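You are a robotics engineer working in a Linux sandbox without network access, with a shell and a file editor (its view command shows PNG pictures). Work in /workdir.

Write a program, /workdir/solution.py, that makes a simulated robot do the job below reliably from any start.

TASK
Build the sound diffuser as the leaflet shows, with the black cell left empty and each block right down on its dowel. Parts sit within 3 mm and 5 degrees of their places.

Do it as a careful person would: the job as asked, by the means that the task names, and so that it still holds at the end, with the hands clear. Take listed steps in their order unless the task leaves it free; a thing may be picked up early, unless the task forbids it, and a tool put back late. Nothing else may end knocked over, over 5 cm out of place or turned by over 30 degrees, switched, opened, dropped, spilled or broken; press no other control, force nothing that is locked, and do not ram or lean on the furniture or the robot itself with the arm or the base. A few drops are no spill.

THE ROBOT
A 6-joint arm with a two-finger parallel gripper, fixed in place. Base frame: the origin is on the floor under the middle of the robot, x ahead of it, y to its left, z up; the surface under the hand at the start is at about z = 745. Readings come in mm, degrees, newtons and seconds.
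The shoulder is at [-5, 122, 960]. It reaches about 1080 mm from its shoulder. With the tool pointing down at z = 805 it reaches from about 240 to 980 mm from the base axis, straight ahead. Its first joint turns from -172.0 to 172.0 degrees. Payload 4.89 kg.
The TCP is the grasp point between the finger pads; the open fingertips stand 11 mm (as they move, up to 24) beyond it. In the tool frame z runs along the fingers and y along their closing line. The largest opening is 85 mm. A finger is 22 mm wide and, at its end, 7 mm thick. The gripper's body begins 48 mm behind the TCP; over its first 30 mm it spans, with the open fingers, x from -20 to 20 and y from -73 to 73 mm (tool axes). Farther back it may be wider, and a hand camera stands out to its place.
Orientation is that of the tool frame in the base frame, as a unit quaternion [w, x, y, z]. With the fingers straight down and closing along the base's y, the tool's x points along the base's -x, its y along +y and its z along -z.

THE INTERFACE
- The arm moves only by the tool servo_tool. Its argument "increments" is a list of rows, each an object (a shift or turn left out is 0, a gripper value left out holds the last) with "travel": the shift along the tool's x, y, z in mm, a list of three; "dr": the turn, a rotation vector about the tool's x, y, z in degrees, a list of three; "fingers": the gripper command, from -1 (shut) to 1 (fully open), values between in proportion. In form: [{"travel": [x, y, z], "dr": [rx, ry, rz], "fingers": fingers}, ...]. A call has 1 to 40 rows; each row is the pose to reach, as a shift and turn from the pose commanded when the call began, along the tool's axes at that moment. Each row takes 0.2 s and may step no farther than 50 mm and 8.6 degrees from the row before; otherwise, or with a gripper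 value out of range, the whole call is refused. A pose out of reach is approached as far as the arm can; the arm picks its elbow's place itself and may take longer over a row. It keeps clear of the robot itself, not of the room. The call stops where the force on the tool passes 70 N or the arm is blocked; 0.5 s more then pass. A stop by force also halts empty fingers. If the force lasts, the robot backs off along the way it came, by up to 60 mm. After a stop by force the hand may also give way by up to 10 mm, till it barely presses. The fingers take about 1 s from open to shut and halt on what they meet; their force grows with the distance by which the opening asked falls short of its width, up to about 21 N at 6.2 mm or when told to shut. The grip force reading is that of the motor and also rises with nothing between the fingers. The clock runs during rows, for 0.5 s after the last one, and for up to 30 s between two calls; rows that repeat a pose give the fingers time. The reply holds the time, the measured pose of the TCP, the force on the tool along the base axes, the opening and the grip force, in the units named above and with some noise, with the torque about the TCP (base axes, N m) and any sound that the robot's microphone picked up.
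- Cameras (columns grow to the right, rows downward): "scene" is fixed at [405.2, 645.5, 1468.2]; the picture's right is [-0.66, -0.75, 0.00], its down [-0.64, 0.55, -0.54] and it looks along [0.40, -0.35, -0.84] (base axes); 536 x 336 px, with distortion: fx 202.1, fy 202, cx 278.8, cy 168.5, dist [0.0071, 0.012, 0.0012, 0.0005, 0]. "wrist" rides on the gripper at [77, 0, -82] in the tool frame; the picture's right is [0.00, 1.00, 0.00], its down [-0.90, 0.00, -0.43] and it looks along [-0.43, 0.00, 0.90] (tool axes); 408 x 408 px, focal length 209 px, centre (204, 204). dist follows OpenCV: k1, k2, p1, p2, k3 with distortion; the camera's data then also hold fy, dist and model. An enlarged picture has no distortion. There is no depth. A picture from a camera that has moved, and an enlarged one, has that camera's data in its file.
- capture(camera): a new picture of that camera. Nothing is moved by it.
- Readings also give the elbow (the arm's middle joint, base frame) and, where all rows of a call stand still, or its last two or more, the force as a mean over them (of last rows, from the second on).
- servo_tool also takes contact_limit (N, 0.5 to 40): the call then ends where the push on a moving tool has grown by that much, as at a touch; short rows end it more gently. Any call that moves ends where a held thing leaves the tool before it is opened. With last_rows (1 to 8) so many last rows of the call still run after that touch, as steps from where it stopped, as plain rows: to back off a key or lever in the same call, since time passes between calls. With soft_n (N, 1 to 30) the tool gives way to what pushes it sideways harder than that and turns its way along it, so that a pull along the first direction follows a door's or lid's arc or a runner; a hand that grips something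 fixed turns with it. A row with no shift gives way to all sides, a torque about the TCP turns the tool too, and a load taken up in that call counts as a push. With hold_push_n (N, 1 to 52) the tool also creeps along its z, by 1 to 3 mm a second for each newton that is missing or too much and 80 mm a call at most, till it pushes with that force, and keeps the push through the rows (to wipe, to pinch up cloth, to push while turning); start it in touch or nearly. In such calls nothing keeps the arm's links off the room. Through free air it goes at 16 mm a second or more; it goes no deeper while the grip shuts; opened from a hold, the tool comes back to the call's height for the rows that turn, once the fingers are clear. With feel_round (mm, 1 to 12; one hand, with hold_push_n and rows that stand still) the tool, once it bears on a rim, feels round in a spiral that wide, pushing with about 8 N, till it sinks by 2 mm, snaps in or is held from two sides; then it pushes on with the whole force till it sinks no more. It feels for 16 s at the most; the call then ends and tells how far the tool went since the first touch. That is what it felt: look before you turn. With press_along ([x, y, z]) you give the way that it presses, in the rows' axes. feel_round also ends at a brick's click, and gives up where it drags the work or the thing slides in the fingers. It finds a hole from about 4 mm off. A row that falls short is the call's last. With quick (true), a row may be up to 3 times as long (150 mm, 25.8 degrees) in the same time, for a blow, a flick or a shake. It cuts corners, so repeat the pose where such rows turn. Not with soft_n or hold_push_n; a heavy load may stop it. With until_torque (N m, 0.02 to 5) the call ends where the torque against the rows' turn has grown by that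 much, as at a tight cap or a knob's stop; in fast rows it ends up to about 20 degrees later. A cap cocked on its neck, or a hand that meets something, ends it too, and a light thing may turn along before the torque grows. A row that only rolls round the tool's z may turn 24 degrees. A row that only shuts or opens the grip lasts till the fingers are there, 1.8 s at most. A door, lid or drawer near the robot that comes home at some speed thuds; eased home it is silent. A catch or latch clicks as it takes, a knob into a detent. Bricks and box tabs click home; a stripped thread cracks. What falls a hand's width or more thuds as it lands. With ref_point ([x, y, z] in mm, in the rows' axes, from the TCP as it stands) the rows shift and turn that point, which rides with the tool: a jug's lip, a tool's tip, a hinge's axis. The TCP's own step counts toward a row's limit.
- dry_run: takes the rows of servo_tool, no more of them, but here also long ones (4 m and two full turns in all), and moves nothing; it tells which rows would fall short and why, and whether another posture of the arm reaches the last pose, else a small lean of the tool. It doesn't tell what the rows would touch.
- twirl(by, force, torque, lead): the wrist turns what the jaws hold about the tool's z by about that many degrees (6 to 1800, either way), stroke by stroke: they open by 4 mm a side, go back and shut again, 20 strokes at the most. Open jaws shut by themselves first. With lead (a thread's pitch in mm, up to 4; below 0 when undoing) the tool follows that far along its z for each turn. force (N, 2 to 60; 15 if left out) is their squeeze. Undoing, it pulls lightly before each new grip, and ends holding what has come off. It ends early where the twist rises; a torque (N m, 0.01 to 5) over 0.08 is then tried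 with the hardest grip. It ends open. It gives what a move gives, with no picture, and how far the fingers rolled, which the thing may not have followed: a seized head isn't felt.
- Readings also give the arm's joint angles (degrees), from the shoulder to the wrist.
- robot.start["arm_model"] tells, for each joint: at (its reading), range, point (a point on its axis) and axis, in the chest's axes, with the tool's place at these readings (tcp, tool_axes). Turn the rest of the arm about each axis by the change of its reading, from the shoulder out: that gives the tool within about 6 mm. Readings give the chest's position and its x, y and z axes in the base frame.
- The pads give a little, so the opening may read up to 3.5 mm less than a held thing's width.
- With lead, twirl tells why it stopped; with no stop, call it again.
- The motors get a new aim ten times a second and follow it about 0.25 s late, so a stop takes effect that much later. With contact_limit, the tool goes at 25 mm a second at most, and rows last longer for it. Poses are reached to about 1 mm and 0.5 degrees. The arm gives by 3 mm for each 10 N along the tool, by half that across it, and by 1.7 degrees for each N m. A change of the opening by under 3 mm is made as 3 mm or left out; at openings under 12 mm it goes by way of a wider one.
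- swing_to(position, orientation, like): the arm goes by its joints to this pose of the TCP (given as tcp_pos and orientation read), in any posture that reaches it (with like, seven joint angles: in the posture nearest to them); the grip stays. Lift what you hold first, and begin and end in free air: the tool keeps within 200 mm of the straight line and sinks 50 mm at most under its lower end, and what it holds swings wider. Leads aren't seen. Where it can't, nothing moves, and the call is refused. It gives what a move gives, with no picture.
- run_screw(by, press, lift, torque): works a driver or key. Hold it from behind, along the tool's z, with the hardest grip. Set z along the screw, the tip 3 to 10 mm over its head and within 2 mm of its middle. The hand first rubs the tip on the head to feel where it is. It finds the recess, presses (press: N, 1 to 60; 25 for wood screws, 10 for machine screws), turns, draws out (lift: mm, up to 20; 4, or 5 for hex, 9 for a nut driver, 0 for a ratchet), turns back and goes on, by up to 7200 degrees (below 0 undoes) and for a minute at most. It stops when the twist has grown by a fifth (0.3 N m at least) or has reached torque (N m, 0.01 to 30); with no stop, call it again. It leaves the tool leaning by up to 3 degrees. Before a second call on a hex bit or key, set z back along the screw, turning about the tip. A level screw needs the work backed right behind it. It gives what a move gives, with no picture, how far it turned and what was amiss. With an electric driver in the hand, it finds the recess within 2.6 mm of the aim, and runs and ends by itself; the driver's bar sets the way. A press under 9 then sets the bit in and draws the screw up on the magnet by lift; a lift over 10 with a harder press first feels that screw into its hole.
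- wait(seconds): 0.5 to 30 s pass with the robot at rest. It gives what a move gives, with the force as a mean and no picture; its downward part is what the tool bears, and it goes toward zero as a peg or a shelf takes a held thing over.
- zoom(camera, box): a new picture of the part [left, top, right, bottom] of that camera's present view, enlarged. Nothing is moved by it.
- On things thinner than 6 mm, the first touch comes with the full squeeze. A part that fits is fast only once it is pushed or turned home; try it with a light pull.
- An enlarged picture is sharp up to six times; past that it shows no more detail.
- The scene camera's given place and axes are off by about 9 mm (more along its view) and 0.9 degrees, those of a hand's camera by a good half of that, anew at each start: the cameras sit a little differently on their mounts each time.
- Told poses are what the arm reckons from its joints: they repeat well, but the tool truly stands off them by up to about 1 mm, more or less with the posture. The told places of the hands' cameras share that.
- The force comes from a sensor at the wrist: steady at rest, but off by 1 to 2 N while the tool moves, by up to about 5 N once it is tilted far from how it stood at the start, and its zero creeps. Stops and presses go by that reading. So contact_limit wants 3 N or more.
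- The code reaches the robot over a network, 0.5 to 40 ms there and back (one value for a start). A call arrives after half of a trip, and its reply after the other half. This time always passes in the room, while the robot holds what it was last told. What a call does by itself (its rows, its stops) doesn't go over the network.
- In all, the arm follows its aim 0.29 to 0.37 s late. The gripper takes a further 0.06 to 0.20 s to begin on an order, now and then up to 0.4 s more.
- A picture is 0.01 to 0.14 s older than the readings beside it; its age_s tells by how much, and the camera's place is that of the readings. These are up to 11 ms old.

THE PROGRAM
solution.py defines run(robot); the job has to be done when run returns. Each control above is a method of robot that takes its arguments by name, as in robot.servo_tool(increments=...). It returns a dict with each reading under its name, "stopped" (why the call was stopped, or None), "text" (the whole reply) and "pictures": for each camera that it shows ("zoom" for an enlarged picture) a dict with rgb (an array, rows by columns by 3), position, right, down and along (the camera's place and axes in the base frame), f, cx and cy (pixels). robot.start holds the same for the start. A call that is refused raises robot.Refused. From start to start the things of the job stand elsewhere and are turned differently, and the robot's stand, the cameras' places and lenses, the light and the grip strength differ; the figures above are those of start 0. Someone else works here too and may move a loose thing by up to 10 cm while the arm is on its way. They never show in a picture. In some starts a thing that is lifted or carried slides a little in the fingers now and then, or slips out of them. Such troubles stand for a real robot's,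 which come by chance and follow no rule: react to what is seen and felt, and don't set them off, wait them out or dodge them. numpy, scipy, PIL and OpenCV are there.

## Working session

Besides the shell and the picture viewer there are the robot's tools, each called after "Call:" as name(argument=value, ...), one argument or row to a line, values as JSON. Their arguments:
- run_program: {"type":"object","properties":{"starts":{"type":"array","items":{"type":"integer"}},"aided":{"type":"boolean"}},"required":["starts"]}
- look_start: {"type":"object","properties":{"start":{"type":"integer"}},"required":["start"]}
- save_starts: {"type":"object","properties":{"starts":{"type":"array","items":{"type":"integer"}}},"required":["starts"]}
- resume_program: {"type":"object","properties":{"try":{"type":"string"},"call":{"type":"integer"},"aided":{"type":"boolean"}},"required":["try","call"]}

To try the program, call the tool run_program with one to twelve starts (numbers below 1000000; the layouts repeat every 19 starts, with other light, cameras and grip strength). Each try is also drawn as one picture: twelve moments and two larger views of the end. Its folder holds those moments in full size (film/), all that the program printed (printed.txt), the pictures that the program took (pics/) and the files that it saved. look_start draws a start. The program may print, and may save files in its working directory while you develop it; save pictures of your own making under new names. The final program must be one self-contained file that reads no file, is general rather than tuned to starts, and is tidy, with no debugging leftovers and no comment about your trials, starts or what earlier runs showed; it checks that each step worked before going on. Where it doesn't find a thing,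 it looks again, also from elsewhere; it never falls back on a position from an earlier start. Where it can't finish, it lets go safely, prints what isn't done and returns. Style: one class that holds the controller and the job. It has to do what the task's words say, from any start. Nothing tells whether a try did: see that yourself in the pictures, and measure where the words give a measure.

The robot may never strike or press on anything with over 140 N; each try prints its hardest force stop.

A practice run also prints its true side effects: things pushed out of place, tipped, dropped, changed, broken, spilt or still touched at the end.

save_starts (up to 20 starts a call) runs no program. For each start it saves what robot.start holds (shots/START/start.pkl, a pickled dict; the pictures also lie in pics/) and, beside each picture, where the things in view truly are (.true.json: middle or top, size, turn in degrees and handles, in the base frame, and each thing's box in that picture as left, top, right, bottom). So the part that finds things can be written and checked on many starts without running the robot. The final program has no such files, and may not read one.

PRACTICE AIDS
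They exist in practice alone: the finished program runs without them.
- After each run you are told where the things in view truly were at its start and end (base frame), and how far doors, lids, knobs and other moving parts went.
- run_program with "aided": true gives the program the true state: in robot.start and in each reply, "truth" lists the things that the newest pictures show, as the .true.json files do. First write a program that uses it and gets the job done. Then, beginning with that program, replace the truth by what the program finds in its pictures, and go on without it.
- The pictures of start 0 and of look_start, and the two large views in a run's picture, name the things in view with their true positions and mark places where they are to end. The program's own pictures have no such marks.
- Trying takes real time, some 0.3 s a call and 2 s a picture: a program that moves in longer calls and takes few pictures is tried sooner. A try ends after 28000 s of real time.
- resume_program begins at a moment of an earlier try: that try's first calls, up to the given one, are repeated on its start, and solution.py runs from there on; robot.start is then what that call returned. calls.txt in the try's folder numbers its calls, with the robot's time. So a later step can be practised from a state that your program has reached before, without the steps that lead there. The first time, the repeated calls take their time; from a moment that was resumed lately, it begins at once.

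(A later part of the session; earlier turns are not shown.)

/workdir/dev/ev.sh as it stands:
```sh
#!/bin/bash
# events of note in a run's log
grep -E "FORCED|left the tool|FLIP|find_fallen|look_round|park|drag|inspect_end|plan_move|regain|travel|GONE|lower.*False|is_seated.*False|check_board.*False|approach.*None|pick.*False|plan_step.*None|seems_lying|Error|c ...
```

Call:
run_program(
  starts=[5074,5091,5059,5003,5013,5099,5076,5030,5089,5038],
  aided=true,
)

```text
start 5074: the program ran to its end; ended at 532 s after 283 calls; force stops 0; side effects: none; picture: runs/035_start5074/film.png
truly, at the start (base frame, mm): diffuser board middle [571.0, 265.0, 759.0], turned 1.0 degrees; short diffuser block middle [553.0, 408.0, 760.0], turned 65.0 degrees; short diffuser block middle [577.0, 119.0, 760.0], turned -87.0 degrees; medium diffuser block middle [704.0, 424.0, 771.0], turned -73.0 degrees; short diffuser block middle [684.0, 100.0, 760.0], turned -90.0 degrees; long diffuser block middle [744.0, 361.0, 782.0], turned -93.0 degrees; short diffuser block middle [751.0, 121.0, 760.0], turned -104.0 degrees; long diffuser block middle [575.0, 497.0, 782.0], turned -107.0 degrees; medium diffuser block middle [522.0, 60.0, 771.0], turned 178.0 degrees; medium diffuser block middle [649.0, 522.0, 771.0], turned -102.0 degrees; longest diffuser block middle [668.0, -10.0, 793.0], turned -107.0 degrees; medium diffuser block middle [725.0, 514.0, 771.0], turned -81.0 degrees; longest diffuser block middle [626.0, 56.0, 793.0], turned -88.0 degrees; long diffuser block middle [554.0, 593.0, 782.0], turned -68.0 degrees; long diffuser block middle [573.0, -6.0, 782.0], turned 15.0 degrees; longest diffuser block middle [663.0, 613.0, 793.0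], turned -59.0 degrees
truly, at the end (base frame, mm): diffuser board middle [571.0, 265.0, 759.0], turned 2.0 degrees; short diffuser block middle [590.0, 327.0, 775.0], turned 92.0 degrees; short diffuser block middle [551.0, 244.0, 775.0], turned -88.0 degrees; medium diffuser block middle [632.0, 287.0, 786.0], turned 2.0 degrees; short diffuser block middle [507.0, 325.0, 775.0], turned -88.0 degrees; long diffuser block middle [511.0, 243.0, 797.0], turned -88.0 degrees; short diffuser block middle [552.0, 203.0, 775.0], turned -178.0 degrees; long diffuser block middle [634.0, 206.0, 797.0], turned -178.0 degrees; medium diffuser block middle [593.0, 204.0, 786.0], turned -88.0 degrees; medium diffuser block middle [631.0, 328.0, 786.0], turned -88.0 degrees; longest diffuser block middle [550.0, 285.0, 808.0], turned -178.0 degrees; medium diffuser block middle [591.0, 286.0, 786.0], turned 2.0 degrees; longest diffuser block middle [509.0, 284.0, 808.0], turned -88.0 degrees; long diffuser block middle [633.0, 246.0, 797.0], turned 2.0 degrees; long diffuser block middle [549.0, 326.0, 797.0], turned 2.0 degrees; longest diffuser block middle [592.0, 246.0, 808.0], turned -88.0 degrees
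The diffuser is built.

start 5091: the program ran to its end; ended at 554 s after 277 calls; force stops 0; side effects: none; picture: runs/035_start5091/film.png
truly, at the start (base frame, mm): diffuser board middle [655.0, 251.0, 759.0], turned -180.0 degrees; short diffuser block middle [416.0, 372.0, 760.0], turned 178.0 degrees; short diffuser block middle [511.0, 168.0, 760.0], turned -112.0 degrees; medium diffuser block middle [664.0, 415.0, 771.0], turned -113.0 degrees; short diffuser block middle [665.0, 115.0, 760.0], turned -90.0 degrees; long diffuser block middle [733.0, 402.0, 782.0], turned -72.0 degrees; short diffuser block middle [772.0, 91.0, 760.0], turned -71.0 degrees; long diffuser block middle [552.0, 456.0, 782.0], turned -85.0 degrees; medium diffuser block middle [457.0, 49.0, 771.0], turned 8.0 degrees; medium diffuser block middle [621.0, 507.0, 771.0], turned -59.0 degrees; longest diffuser block middle [596.0, 52.0, 793.0], turned -63.0 degrees; medium diffuser block middle [764.0, 547.0, 771.0], turned 135.0 degrees; longest diffuser block middle [683.0, 47.0, 793.0], turned -107.0 degrees; long diffuser block middle [601.0, 636.0, 782.0], turned 13.0 degrees; long diffuser block middle [692.0, -20.0, 782.0], turned 74.0 degrees; longest diffuser block middle [668.0, 622.0, 793.0], turned 0.0 degrees
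truly, at the end (base frame, mm): diffuser board middle [655.0, 251.0, 759.0], turned -180.0 degrees; short diffuser block middle [634.0, 189.0, 775.0], turned 90.0 degrees; short diffuser block middle [675.0, 313.0, 775.0], turned -180.0 degrees; medium diffuser block middle [634.0, 312.0, 786.0], turned 0.0 degrees; short diffuser block middle [675.0, 272.0, 775.0], turned -90.0 degrees; long diffuser block middle [716.0, 272.0, 797.0], turned -90.0 degrees; short diffuser block middle [717.0, 190.0, 775.0], turned -90.0 degrees; long diffuser block middle [593.0, 312.0, 797.0], turned -90.0 degrees; medium diffuser block middle [593.0, 190.0, 786.0], turned 0.0 degrees; medium diffuser block middle [634.0, 231.0, 786.0], turned 0.0 degrees; longest diffuser block middle [716.0, 231.0, 808.0], turned 0.0 degrees; medium diffuser block middle [593.0, 231.0, 786.0], turned 90.0 degrees; longest diffuser block middle [675.0, 231.0, 808.0], turned -180.0 degrees; long diffuser block middle [593.0, 271.0, 797.0], turned 90.0 degrees; long diffuser block middle [676.0, 189.0, 797.0], turned 90.0 degrees; longest diffuser block middle [634.0, 271.0, 808.0], turned -90.0 degrees
The diffuser is built.

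start 5059: the program ran to its end; ended at 800 s after 382 calls; force stops 0; side effects: none; picture: runs/035_start5059/film.png
truly, at the start (base frame, mm): diffuser board middle [758.0, -118.0, 759.0], turned -166.0 degrees; short diffuser block middle [860.0, -274.0, 760.0], turned 66.0 degrees; short diffuser block middle [845.0, 61.0, 760.0], turned 102.0 degrees; medium diffuser block middle [703.0, -279.0, 771.0], turned 75.0 degrees; short diffuser block middle [717.0, 56.0, 760.0], turned 90.0 degrees; long diffuser block middle [635.0, -271.0, 782.0], turned 91.0 degrees; short diffuser block middle [634.0, 54.0, 760.0], turned 91.0 degrees; long diffuser block middle [848.0, -353.0, 782.0], turned 119.0 degrees; medium diffuser block middle [1005.0, 85.0, 771.0], turned 6.0 degrees; medium diffuser block middle [771.0, -313.0, 771.0], turned 91.0 degrees; longest diffuser block middle [755.0, 120.0, 793.0], turned 72.0 degrees; medium diffuser block middle [700.0, -376.0, 771.0], turned 90.0 degrees; longest diffuser block middle [666.0, 151.0, 793.0], turned -55.0 degrees; long diffuser block middle [891.0, -441.0, 782.0], turned 120.0 degrees; long diffuser block middle [738.0, 205.0, 782.0], turned -138.0 degrees; longest diffuser block middle [596.0, -375.0, 793.0], turned -78.0 degrees
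truly, at the end (base frame, mm): diffuser board middle [758.0, -118.0, 759.0], turned -166.0 degrees; short diffuser block middle [833.0, -164.0, 775.0], turned -166.0 degrees; short diffuser block middle [764.0, -54.0, 775.0], turned 14.0 degrees; medium diffuser block middle [743.0, -144.0, 786.0], turned 104.0 degrees; short diffuser block middle [773.0, -94.0, 775.0], turned 104.0 degrees; long diffuser block middle [694.0, -113.0, 797.0], turned 14.0 degrees; short diffuser block middle [753.0, -183.0, 775.0], turned 103.0 degrees; long diffuser block middle [684.0, -73.0, 797.0], turned 103.0 degrees; medium diffuser block middle [724.0, -64.0, 786.0], turned 13.0 degrees; medium diffuser block middle [713.0, -193.0, 786.0], turned 13.0 degrees; longest diffuser block middle [783.0, -134.0, 808.0], turned 104.0 degrees; medium diffuser block middle [703.0, -153.0, 786.0], turned 13.0 degrees; longest diffuser block middle [823.0, -124.0, 808.0], turned 13.0 degrees; long diffuser block middle [813.0, -84.0, 797.0], turned 104.0 degrees; long diffuser block middle [793.0, -174.0, 797.0], turned -166.0 degrees; longest diffuser block middle [734.0, -103.0, 808.0], turned -167.0 degrees
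The diffuser is built.

start 5003: the program ran to its end; ended at 501 s after 258 calls; force stops 0; side effects: none; picture: runs/035_start5003/film.png
truly, at the start (base frame, mm): diffuser board middle [554.0, -456.0, 759.0], turned -66.0 degrees; short diffuser block middle [477.0, -267.0, 760.0], turned -173.0 degrees; short diffuser block middle [386.0, -535.0, 760.0], turned -146.0 degrees; medium diffuser block middle [661.0, -337.0, 771.0], turned -131.0 degrees; short diffuser block middle [431.0, -582.0, 760.0], turned -119.0 degrees; long diffuser block middle [716.0, -383.0, 782.0], turned -142.0 degrees; short diffuser block middle [505.0, -648.0, 760.0], turned -142.0 degrees; long diffuser block middle [576.0, -220.0, 782.0], turned -100.0 degrees; medium diffuser block middle [310.0, -436.0, 771.0], turned -83.0 degrees; medium diffuser block middle [686.0, -243.0, 771.0], turned -162.0 degrees; longest diffuser block middle [379.0, -653.0, 793.0], turned -156.0 degrees; medium diffuser block middle [751.0, -296.0, 771.0], turned -115.0 degrees; longest diffuser block middle [453.0, -688.0, 793.0], turned 112.0 degrees; long diffuser block middle [627.0, -141.0, 782.0], turned -107.0 degrees; long diffuser block middle [244.0, -660.0, 782.0], turned 167.0 degrees; longest diffuser block middle [843.0, -236.0, 793.0], turned -109.0 degrees
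truly, at the end (base frame, mm): diffuser board middle [553.0, -456.0, 759.0], turned -65.0 degrees; short diffuser block middle [488.0, -463.0, 775.0], turned -156.0 degrees; short diffuser block middle [617.0, -449.0, 775.0], turned -65.0 degrees; medium diffuser block middle [635.0, -487.0, 786.0], turned -65.0 degrees; short diffuser block middle [583.0, -375.0, 775.0], turned -156.0 degrees; long diffuser block middle [523.0, -538.0, 797.0], turned 115.0 degrees; short diffuser block middle [526.0, -446.0, 775.0], turned -155.0 degrees; long diffuser block middle [561.0, -521.0, 797.0], turned -155.0 degrees; medium diffuser block middle [580.0, -466.0, 786.0], turned -155.0 degrees; medium diffuser block middle [506.0, -500.0, 786.0], turned 115.0 degrees; longest diffuser block middle [543.0, -484.0, 808.0], turned -155.0 degrees; medium diffuser block middle [597.0, -503.0, 786.0], turned -65.0 degrees; longest diffuser block middle [564.0, -429.0, 808.0], turned 25.0 degrees; long diffuser block middle [600.0, -412.0, 797.0], turned -65.0 degrees; long diffuser block middle [509.0, -409.0, 797.0], turned -156.0 degrees; longest diffuser block middle [546.0, -392.0, 808.0], turned -66.0 degrees
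The diffuser is built.

start 5013: the program ran to its end; ended at 477 s after 247 calls; force stops 0; side effects: none; picture: runs/035_start5013/film.png
truly, at the start (base frame, mm): diffuser board middle [603.0, 414.0, 759.0], turned 134.0 degrees; short diffuser block middle [722.0, 582.0, 760.0], turned -85.0 degrees; short diffuser block middle [650.0, 562.0, 760.0], turned 139.0 degrees; medium diffuser block middle [780.0, 359.0, 771.0], turned 121.0 degrees; short diffuser block middle [590.0, 601.0, 760.0], turned 117.0 degrees; long diffuser block middle [676.0, 271.0, 782.0], turned 161.0 degrees; short diffuser block middle [435.0, 450.0, 760.0], turned 134.0 degrees; long diffuser block middle [860.0, 345.0, 782.0], turned 123.0 degrees; medium diffuser block middle [652.0, 694.0, 771.0], turned 100.0 degrees; medium diffuser block middle [730.0, 314.0, 771.0], turned 148.0 degrees; longest diffuser block middle [439.0, 586.0, 793.0], turned 164.0 degrees; medium diffuser block middle [690.0, 181.0, 771.0], turned 141.0 degrees; longest diffuser block middle [368.0, 547.0, 793.0], turned 44.0 degrees; long diffuser block middle [913.0, 219.0, 782.0], turned 53.0 degrees; long diffuser block middle [489.0, 804.0, 782.0], turned 9.0 degrees; longest diffuser block middle [774.0, 166.0, 793.0], turned 130.0 degrees
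truly, at the end (base frame, mm): diffuser board middle [603.0, 414.0, 759.0], turned 134.0 degrees; short diffuser block middle [602.0, 327.0, 775.0], turned -47.0 degrees; short diffuser block middle [632.0, 413.0, 775.0], turned 134.0 degrees; medium diffuser block middle [516.0, 416.0, 786.0], turned 44.0 degrees; short diffuser block middle [545.0, 386.0, 775.0], turned 134.0 degrees; long diffuser block middle [605.0, 500.0, 797.0], turned -136.0 degrees; short diffuser block middle [662.0, 442.0, 775.0], turned -136.0 degrees; long diffuser block middle [573.0, 356.0, 797.0], turned 134.0 degrees; medium diffuser block middle [633.0, 471.0, 786.0], turned 134.0 degrees; medium diffuser block middle [575.0, 414.0, 786.0], turned -136.0 degrees; longest diffuser block middle [604.0, 442.0, 808.0], turned 134.0 degrees; medium diffuser block middle [546.0, 443.0, 786.0], turned -136.0 degrees; longest diffuser block middle [632.0, 355.0, 808.0], turned 44.0 degrees; long diffuser block middle [661.0, 384.0, 797.0], turned 44.0 degrees; long diffuser block middle [575.0, 472.0, 797.0], turned -46.0 degrees; longest diffuser block middle [603.0, 385.0, 808.0], turned 44.0 degrees
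The diffuser is built.

start 5099: the program ran to its end; ended at 489 s after 251 calls; force stops 0; side effects: none; picture: runs/035_start5099/film.png
truly, at the start (base frame, mm): diffuser board middle [758.0, 303.0, 759.0], turned -91.0 degrees; short diffuser block middle [595.0, 418.0, 760.0], turned -29.0 degrees; short diffuser block middle [574.0, 209.0, 760.0], turned -119.0 degrees; medium diffuser block middle [729.0, 452.0, 771.0], turned -47.0 degrees; short diffuser block middle [704.0, 151.0, 760.0], turned -69.0 degrees; long diffuser block middle [804.0, 439.0, 782.0], turned -105.0 degrees; short diffuser block middle [810.0, 166.0, 760.0], turned 97.0 degrees; long diffuser block middle [644.0, 497.0, 782.0], turned -93.0 degrees; medium diffuser block middle [486.0, 125.0, 771.0], turned 47.0 degrees; medium diffuser block middle [723.0, 548.0, 771.0], turned -86.0 degrees; longest diffuser block middle [699.0, 50.0, 793.0], turned -97.0 degrees; medium diffuser block middle [791.0, 528.0, 771.0], turned 91.0 degrees; longest diffuser block middle [781.0, 98.0, 793.0], turned -95.0 degrees; long diffuser block middle [645.0, 588.0, 782.0], turned -142.0 degrees; long diffuser block middle [519.0, 25.0, 782.0], turned -179.0 degrees; longest diffuser block middle [783.0, 609.0, 793.0], turned -101.0 degrees
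truly, at the end (base frame, mm): diffuser board middle [757.0, 303.0, 759.0], turned -91.0 degrees; short diffuser block middle [819.0, 282.0, 775.0], turned -90.0 degrees; short diffuser block middle [737.0, 323.0, 775.0], turned -91.0 degrees; medium diffuser block middle [695.0, 282.0, 786.0], turned -91.0 degrees; short diffuser block middle [696.0, 323.0, 775.0], turned -90.0 degrees; long diffuser block middle [819.0, 323.0, 797.0], turned -90.0 degrees; short diffuser block middle [819.0, 363.0, 775.0], turned 90.0 degrees; long diffuser block middle [736.0, 242.0, 797.0], turned 180.0 degrees; medium diffuser block middle [778.0, 282.0, 786.0], turned 90.0 degrees; medium diffuser block middle [777.0, 241.0, 786.0], turned -1.0 degrees; longest diffuser block middle [779.0, 323.0, 808.0], turned -1.0 degrees; medium diffuser block middle [818.0, 241.0, 786.0], turned 180.0 degrees; longest diffuser block middle [737.0, 282.0, 808.0], turned 179.0 degrees; long diffuser block middle [695.0, 241.0, 797.0], turned 180.0 degrees; long diffuser block middle [737.0, 364.0, 797.0], turned 180.0 degrees; longest diffuser block middle [778.0, 364.0, 808.0], turned 179.0 degrees
The diffuser is built.

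start 5076: the program ran to its end; ended at 832 s after 397 calls; force stops 0; side effects: none; picture: runs/035_start5076/film.png
truly, at the start (base frame, mm): diffuser board middle [740.0, 263.0, 759.0], turned 84.0 degrees; short diffuser block middle [692.0, 508.0, 760.0], turned -98.0 degrees; short diffuser block middle [552.0, 151.0, 760.0], turned -122.0 degrees; medium diffuser block middle [697.0, 420.0, 771.0], turned -59.0 degrees; short diffuser block middle [682.0, 97.0, 760.0], turned -98.0 degrees; long diffuser block middle [787.0, 426.0, 782.0], turned -114.0 degrees; short diffuser block middle [748.0, 76.0, 760.0], turned -110.0 degrees; long diffuser block middle [561.0, 364.0, 782.0], turned -85.0 degrees; medium diffuser block middle [445.0, 98.0, 771.0], turned 121.0 degrees; medium diffuser block middle [599.0, 493.0, 771.0], turned -105.0 degrees; longest diffuser block middle [679.0, 26.0, 793.0], turned 24.0 degrees; medium diffuser block middle [890.0, 493.0, 771.0], turned -119.0 degrees; longest diffuser block middle [827.0, 35.0, 793.0], turned -87.0 degrees; long diffuser block middle [582.0, 585.0, 782.0], turned -98.0 degrees; long diffuser block middle [556.0, -104.0, 782.0], turned 166.0 degrees; longest diffuser block middle [821.0, 637.0, 793.0], turned 162.0 degrees
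truly, at the end (base frame, mm): diffuser board middle [738.0, 263.0, 759.0], turned 84.0 degrees; short diffuser block middle [679.0, 290.0, 775.0], turned -7.0 degrees; short diffuser block middle [670.0, 209.0, 775.0], turned -97.0 degrees; medium diffuser block middle [802.0, 277.0, 786.0], turned -7.0 degrees; short diffuser block middle [797.0, 236.0, 775.0], turned 173.0 degrees; long diffuser block middle [765.0, 322.0, 797.0], turned 173.0 degrees; short diffuser block middle [756.0, 240.0, 775.0], turned -96.0 degrees; long diffuser block middle [807.0, 318.0, 797.0], turned -7.0 degrees; medium diffuser block middle [720.0, 286.0, 786.0], turned 83.0 degrees; medium diffuser block middle [684.0, 331.0, 786.0], turned -7.0 degrees; longest diffuser block middle [761.0, 281.0, 808.0], turned 174.0 degrees; medium diffuser block middle [725.0, 327.0, 786.0], turned 173.0 degrees; longest diffuser block middle [711.0, 205.0, 808.0], turned -97.0 degrees; long diffuser block middle [751.0, 200.0, 797.0], turned -97.0 degrees; long diffuser block middle [675.0, 250.0, 797.0], turned 173.0 degrees; longest diffuser block middle [715.0, 246.0, 808.0], turned 173.0 degrees
The diffuser is built.

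start 5030: the program ran to its end; ended at 666 s after 330 calls; force stops 0; side effects: none; picture: runs/035_start5030/film.png
truly, at the start (base frame, mm): diffuser board middle [669.0, 318.0, 759.0], turned -80.0 degrees; short diffuser block middle [566.0, 503.0, 760.0], turned -165.0 degrees; short diffuser block middle [611.0, 157.0, 760.0], turned 74.0 degrees; medium diffuser block middle [714.0, 464.0, 771.0], turned -91.0 degrees; short diffuser block middle [820.0, 244.0, 760.0], turned -81.0 degrees; long diffuser block middle [791.0, 481.0, 782.0], turned -89.0 degrees; short diffuser block middle [847.0, 157.0, 760.0], turned -81.0 degrees; long diffuser block middle [603.0, 564.0, 782.0], turned -97.0 degrees; medium diffuser block middle [505.0, 47.0, 771.0], turned 134.0 degrees; medium diffuser block middle [726.0, 592.0, 771.0], turned -125.0 degrees; longest diffuser block middle [677.0, 56.0, 793.0], turned -88.0 degrees; medium diffuser block middle [922.0, 522.0, 771.0], turned -104.0 degrees; longest diffuser block middle [777.0, 91.0, 793.0], turned -68.0 degrees; long diffuser block middle [618.0, 665.0, 782.0], turned -116.0 degrees; long diffuser block middle [670.0, -26.0, 782.0], turned 6.0 degrees; longest diffuser block middle [843.0, 644.0, 793.0], turned 110.0 degrees
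truly, at the end (base frame, mm): diffuser board middle [668.0, 318.0, 759.0], turned -80.0 degrees; short diffuser block middle [717.0, 390.0, 775.0], turned -169.0 degrees; short diffuser block middle [603.0, 328.0, 775.0], turned 10.0 degrees; medium diffuser block middle [692.0, 302.0, 786.0], turned -79.0 degrees; short diffuser block middle [732.0, 309.0, 775.0], turned -79.0 degrees; long diffuser block middle [618.0, 247.0, 797.0], turned -170.0 degrees; short diffuser block middle [644.0, 335.0, 775.0], turned -79.0 degrees; long diffuser block middle [636.0, 375.0, 797.0], turned -79.0 degrees; medium diffuser block middle [739.0, 269.0, 786.0], turned -169.0 degrees; medium diffuser block middle [611.0, 287.0, 786.0], turned -169.0 degrees; longest diffuser block middle [651.0, 295.0, 808.0], turned -169.0 degrees; medium diffuser block middle [699.0, 262.0, 786.0], turned 10.0 degrees; longest diffuser block middle [684.0, 342.0, 808.0], turned 11.0 degrees; long diffuser block middle [725.0, 350.0, 797.0], turned -80.0 degrees; long diffuser block middle [659.0, 254.0, 797.0], turned 101.0 degrees; longest diffuser block middle [677.0, 382.0, 808.0], turned -169.0 degrees
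The diffuser is built.

start 5089: the program ran to its end; ended at 509 s after 265 calls; force stops 0; side effects: none; picture: runs/035_start5089/film.png
truly, at the start (base frame, mm): diffuser board middle [603.0, 414.0, 759.0], turned 134.0 degrees; short diffuser block middle [722.0, 582.0, 760.0], turned -85.0 degrees; short diffuser block middle [650.0, 562.0, 760.0], turned 139.0 degrees; medium diffuser block middle [780.0, 359.0, 771.0], turned 121.0 degrees; short diffuser block middle [590.0, 601.0, 760.0], turned 117.0 degrees; long diffuser block middle [676.0, 271.0, 782.0], turned 161.0 degrees; short diffuser block middle [435.0, 450.0, 760.0], turned 134.0 degrees; long diffuser block middle [860.0, 345.0, 782.0], turned 123.0 degrees; medium diffuser block middle [652.0, 694.0, 771.0], turned 100.0 degrees; medium diffuser block middle [730.0, 314.0, 771.0], turned 148.0 degrees; longest diffuser block middle [439.0, 586.0, 793.0], turned 164.0 degrees; medium diffuser block middle [690.0, 181.0, 771.0], turned 141.0 degrees; longest diffuser block middle [368.0, 547.0, 793.0], turned 44.0 degrees; long diffuser block middle [913.0, 219.0, 782.0], turned 53.0 degrees; long diffuser block middle [489.0, 804.0, 782.0], turned 9.0 degrees; longest diffuser block middle [774.0, 166.0, 793.0], turned 130.0 degrees
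truly, at the end (base frame, mm): diffuser board middle [605.0, 413.0, 759.0], turned 134.0 degrees; short diffuser block middle [633.0, 413.0, 775.0], turned -46.0 degrees; short diffuser block middle [663.0, 441.0, 775.0], turned 134.0 degrees; medium diffuser block middle [518.0, 415.0, 786.0], turned 44.0 degrees; short diffuser block middle [546.0, 385.0, 775.0], turned 44.0 degrees; long diffuser block middle [606.0, 500.0, 797.0], turned -135.0 degrees; short diffuser block middle [604.0, 326.0, 775.0], turned 135.0 degrees; long diffuser block middle [575.0, 355.0, 797.0], turned 135.0 degrees; medium diffuser block middle [634.0, 471.0, 786.0], turned 135.0 degrees; medium diffuser block middle [576.0, 413.0, 786.0], turned -135.0 degrees; longest diffuser block middle [605.0, 442.0, 808.0], turned 135.0 degrees; medium diffuser block middle [547.0, 443.0, 786.0], turned -136.0 degrees; longest diffuser block middle [633.0, 355.0, 808.0], turned 44.0 degrees; long diffuser block middle [663.0, 384.0, 797.0], turned 45.0 degrees; long diffuser block middle [577.0, 472.0, 797.0], turned -45.0 degrees; longest diffuser block middle [604.0, 385.0, 808.0], turned 44.0 degrees
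The diffuser is built.

start 5038: the program ran to its end; ended at 612 s after 304 calls; force stops 0; side effects: none; picture: runs/035_start5038/film.png
truly, at the start (base frame, mm): diffuser board middle [740.0, 263.0, 759.0], turned 84.0 degrees; short diffuser block middle [692.0, 508.0, 760.0], turned -98.0 degrees; short diffuser block middle [552.0, 151.0, 760.0], turned -122.0 degrees; medium diffuser block middle [697.0, 420.0, 771.0], turned -59.0 degrees; short diffuser block middle [682.0, 97.0, 760.0], turned -98.0 degrees; long diffuser block middle [787.0, 426.0, 782.0], turned -114.0 degrees; short diffuser block middle [748.0, 76.0, 760.0], turned -110.0 degrees; long diffuser block middle [561.0, 364.0, 782.0], turned -85.0 degrees; medium diffuser block middle [445.0, 98.0, 771.0], turned 121.0 degrees; medium diffuser block middle [599.0, 493.0, 771.0], turned -105.0 degrees; longest diffuser block middle [679.0, 26.0, 793.0], turned 24.0 degrees; medium diffuser block middle [890.0, 493.0, 771.0], turned -119.0 degrees; longest diffuser block middle [827.0, 35.0, 793.0], turned -87.0 degrees; long diffuser block middle [582.0, 585.0, 782.0], turned -98.0 degrees; long diffuser block middle [556.0, -104.0, 782.0], turned 166.0 degrees; longest diffuser block middle [821.0, 637.0, 793.0], turned 162.0 degrees
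truly, at the end (base frame, mm): diffuser board middle [741.0, 263.0, 759.0], turned 83.0 degrees; short diffuser block middle [672.0, 209.0, 775.0], turned -97.0 degrees; short diffuser block middle [800.0, 235.0, 775.0], turned -97.0 degrees; medium diffuser block middle [728.0, 326.0, 786.0], turned -6.0 degrees; short diffuser block middle [759.0, 240.0, 775.0], turned 173.0 degrees; long diffuser block middle [678.0, 249.0, 797.0], turned -97.0 degrees; short diffuser block middle [682.0, 290.0, 775.0], turned -97.0 degrees; long diffuser block middle [809.0, 316.0, 797.0], turned -97.0 degrees; medium diffuser block middle [805.0, 276.0, 786.0], turned 173.0 degrees; medium diffuser block middle [723.0, 286.0, 786.0], turned 173.0 degrees; longest diffuser block middle [764.0, 281.0, 808.0], turned -7.0 degrees; medium diffuser block middle [687.0, 331.0, 786.0], turned -96.0 degrees; longest diffuser block middle [714.0, 204.0, 808.0], turned -97.0 degrees; long diffuser block middle [754.0, 200.0, 797.0], turned -96.0 degrees; long diffuser block middle [768.0, 321.0, 797.0], turned 83.0 degrees; longest diffuser block middle [718.0, 245.0, 808.0], turned 173.0 degrees
The diffuser is built.
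```

```bash
cd /workdir/dev; OMP_NUM_THREADS=1 python3 chk.py ../runs/035_* 2>&1 | cut -c1-200; for d in ../runs/035_*; do echo == ${d##*start} drops $(grep -c "left the tool" $d/log.txt) survey views $(ls $d/st_*survey* | wc -l); ./ev.sh $d 175 | grep -E "None last|False|drag|seems|plan_step|GONE" | grep -v "pick\|travel"; done
```

```text
035_start5003 right cells 15 of 15 worst xy 1.3 z 0.0 yaw 1 quarter 2
035_start5013 right cells 15 of 15 worst xy 1.1 z 0.0 yaw 1 quarter 2
035_start5030 right cells 15 of 15 worst xy 1.2 z 0.0 yaw 1 quarter 2
035_start5038 right cells 15 of 15 worst xy 1.3 z 0.0 yaw 1 quarter 2
035_start5059 right cells 15 of 15 worst xy 1.3 z 0.0 yaw 1 quarter 2
035_start5074 right cells 15 of 15 worst xy 1.0 z 0.0 yaw 0 quarter 2
035_start5076 right cells 15 of 15 worst xy 1.4 z 0.0 yaw 1 quarter 2
035_start5089 right cells 15 of 15 worst xy 1.1 z 0.0 yaw 1 quarter 2
035_start5091 right cells 15 of 15 worst xy 0.7 z 0.0 yaw 0 quarter 2
035_start5099 right cells 15 of 15 worst xy 1.7 z 0.0 yaw 1 quarter 2
== 5003 drops 0 survey views 5
[ 25 43.4] seems_lying -> True 
[ 25 43.4] seems_lying -> True 
[ 25 43.4] see_blocks (view) -> None n=13 (was 8) fresh 7 GONE k0(476.8,-268.1,760.0 yaw 7.3 tilt 0.0) 
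[128 232.2] seems_lying -> True 
[128 232.2] see_blocks (view) -> None n=8 (was 9) fresh 2 GONE k3(842.8,-236.2,793.0 yaw 71.4 tilt 0.0) 
== 5013 drops 0 survey views 3
== 5030 drops 1 survey views 11
== 5038 drops 1 survey views 3
== 5059 drops 3 survey views 3
[ 65 120.9] seems_lying -> True 
[ 65 120.9] seems_lying -> True 
[136 268.8] seems_lying -> True 
== 5074 drops 0 survey views 3
== 5076 drops 5 survey views 6
[ 49 93.3] seems_lying -> True 
[ 65 128.3] seems_lying -> True 
[ 65 128.3] see_blocks (view) -> None n=14 (was 14) fresh 3 NEW k0(682.6,97.9,761.0 yaw 81.5 tilt 0.0) GONE k0(682.5,97.6,761.0 yaw 81.0 tilt 0.0) 
[222 447.3] seems_lying -> True 
== 5089 drops 0 survey views 4
[ 31 52.2] seems_lying -> True 
[ 31 52.2] see_blocks (view) -> None n=15 (was 15) fresh 5 GONE k0(447.4,614.6,760.3 yaw 68.7 tilt 0.0) 
[ 35 62.2] see_blocks (view) -> None n=15 (was 15) fresh 3 GONE k0(721.1,583.4,760.3 yaw 5.8 tilt 0.0) 
== 5091 drops 1 survey views 3
== 5099 drops 0 survey views 3
[135 248.8] seems_lying -> True 
[135 248.8] see_blocks (view) -> None n=8 (was 8) fresh 3 NEW k2(641.7,582.8,782.0 yaw 56.0 tilt 0.0) GONE k2(644.6,587.7,782.0 yaw 38.5 tilt 0.0) 
```

```bash
cd /workdir && ls && wc -l main.py solution.py && diff main.py dev/main_v5.py && echo same; grep -n "seems_lying" main.py
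```

```text
__pycache__
dev
main.py
pics
runs
shots
solution.py
start0
summ.py
summ2.py
  1902 main.py
  2043 solution.py
  3945 total
same
1180:    def seems_lying(self, cover, kind, match, screens):
1206:                    and not self.seems_lying(cover, kind, match, known)):
1225:        if match.seen > 0.6 and blur < 2.5 and self.seems_lying(cover, block.kind, match, screens):
```

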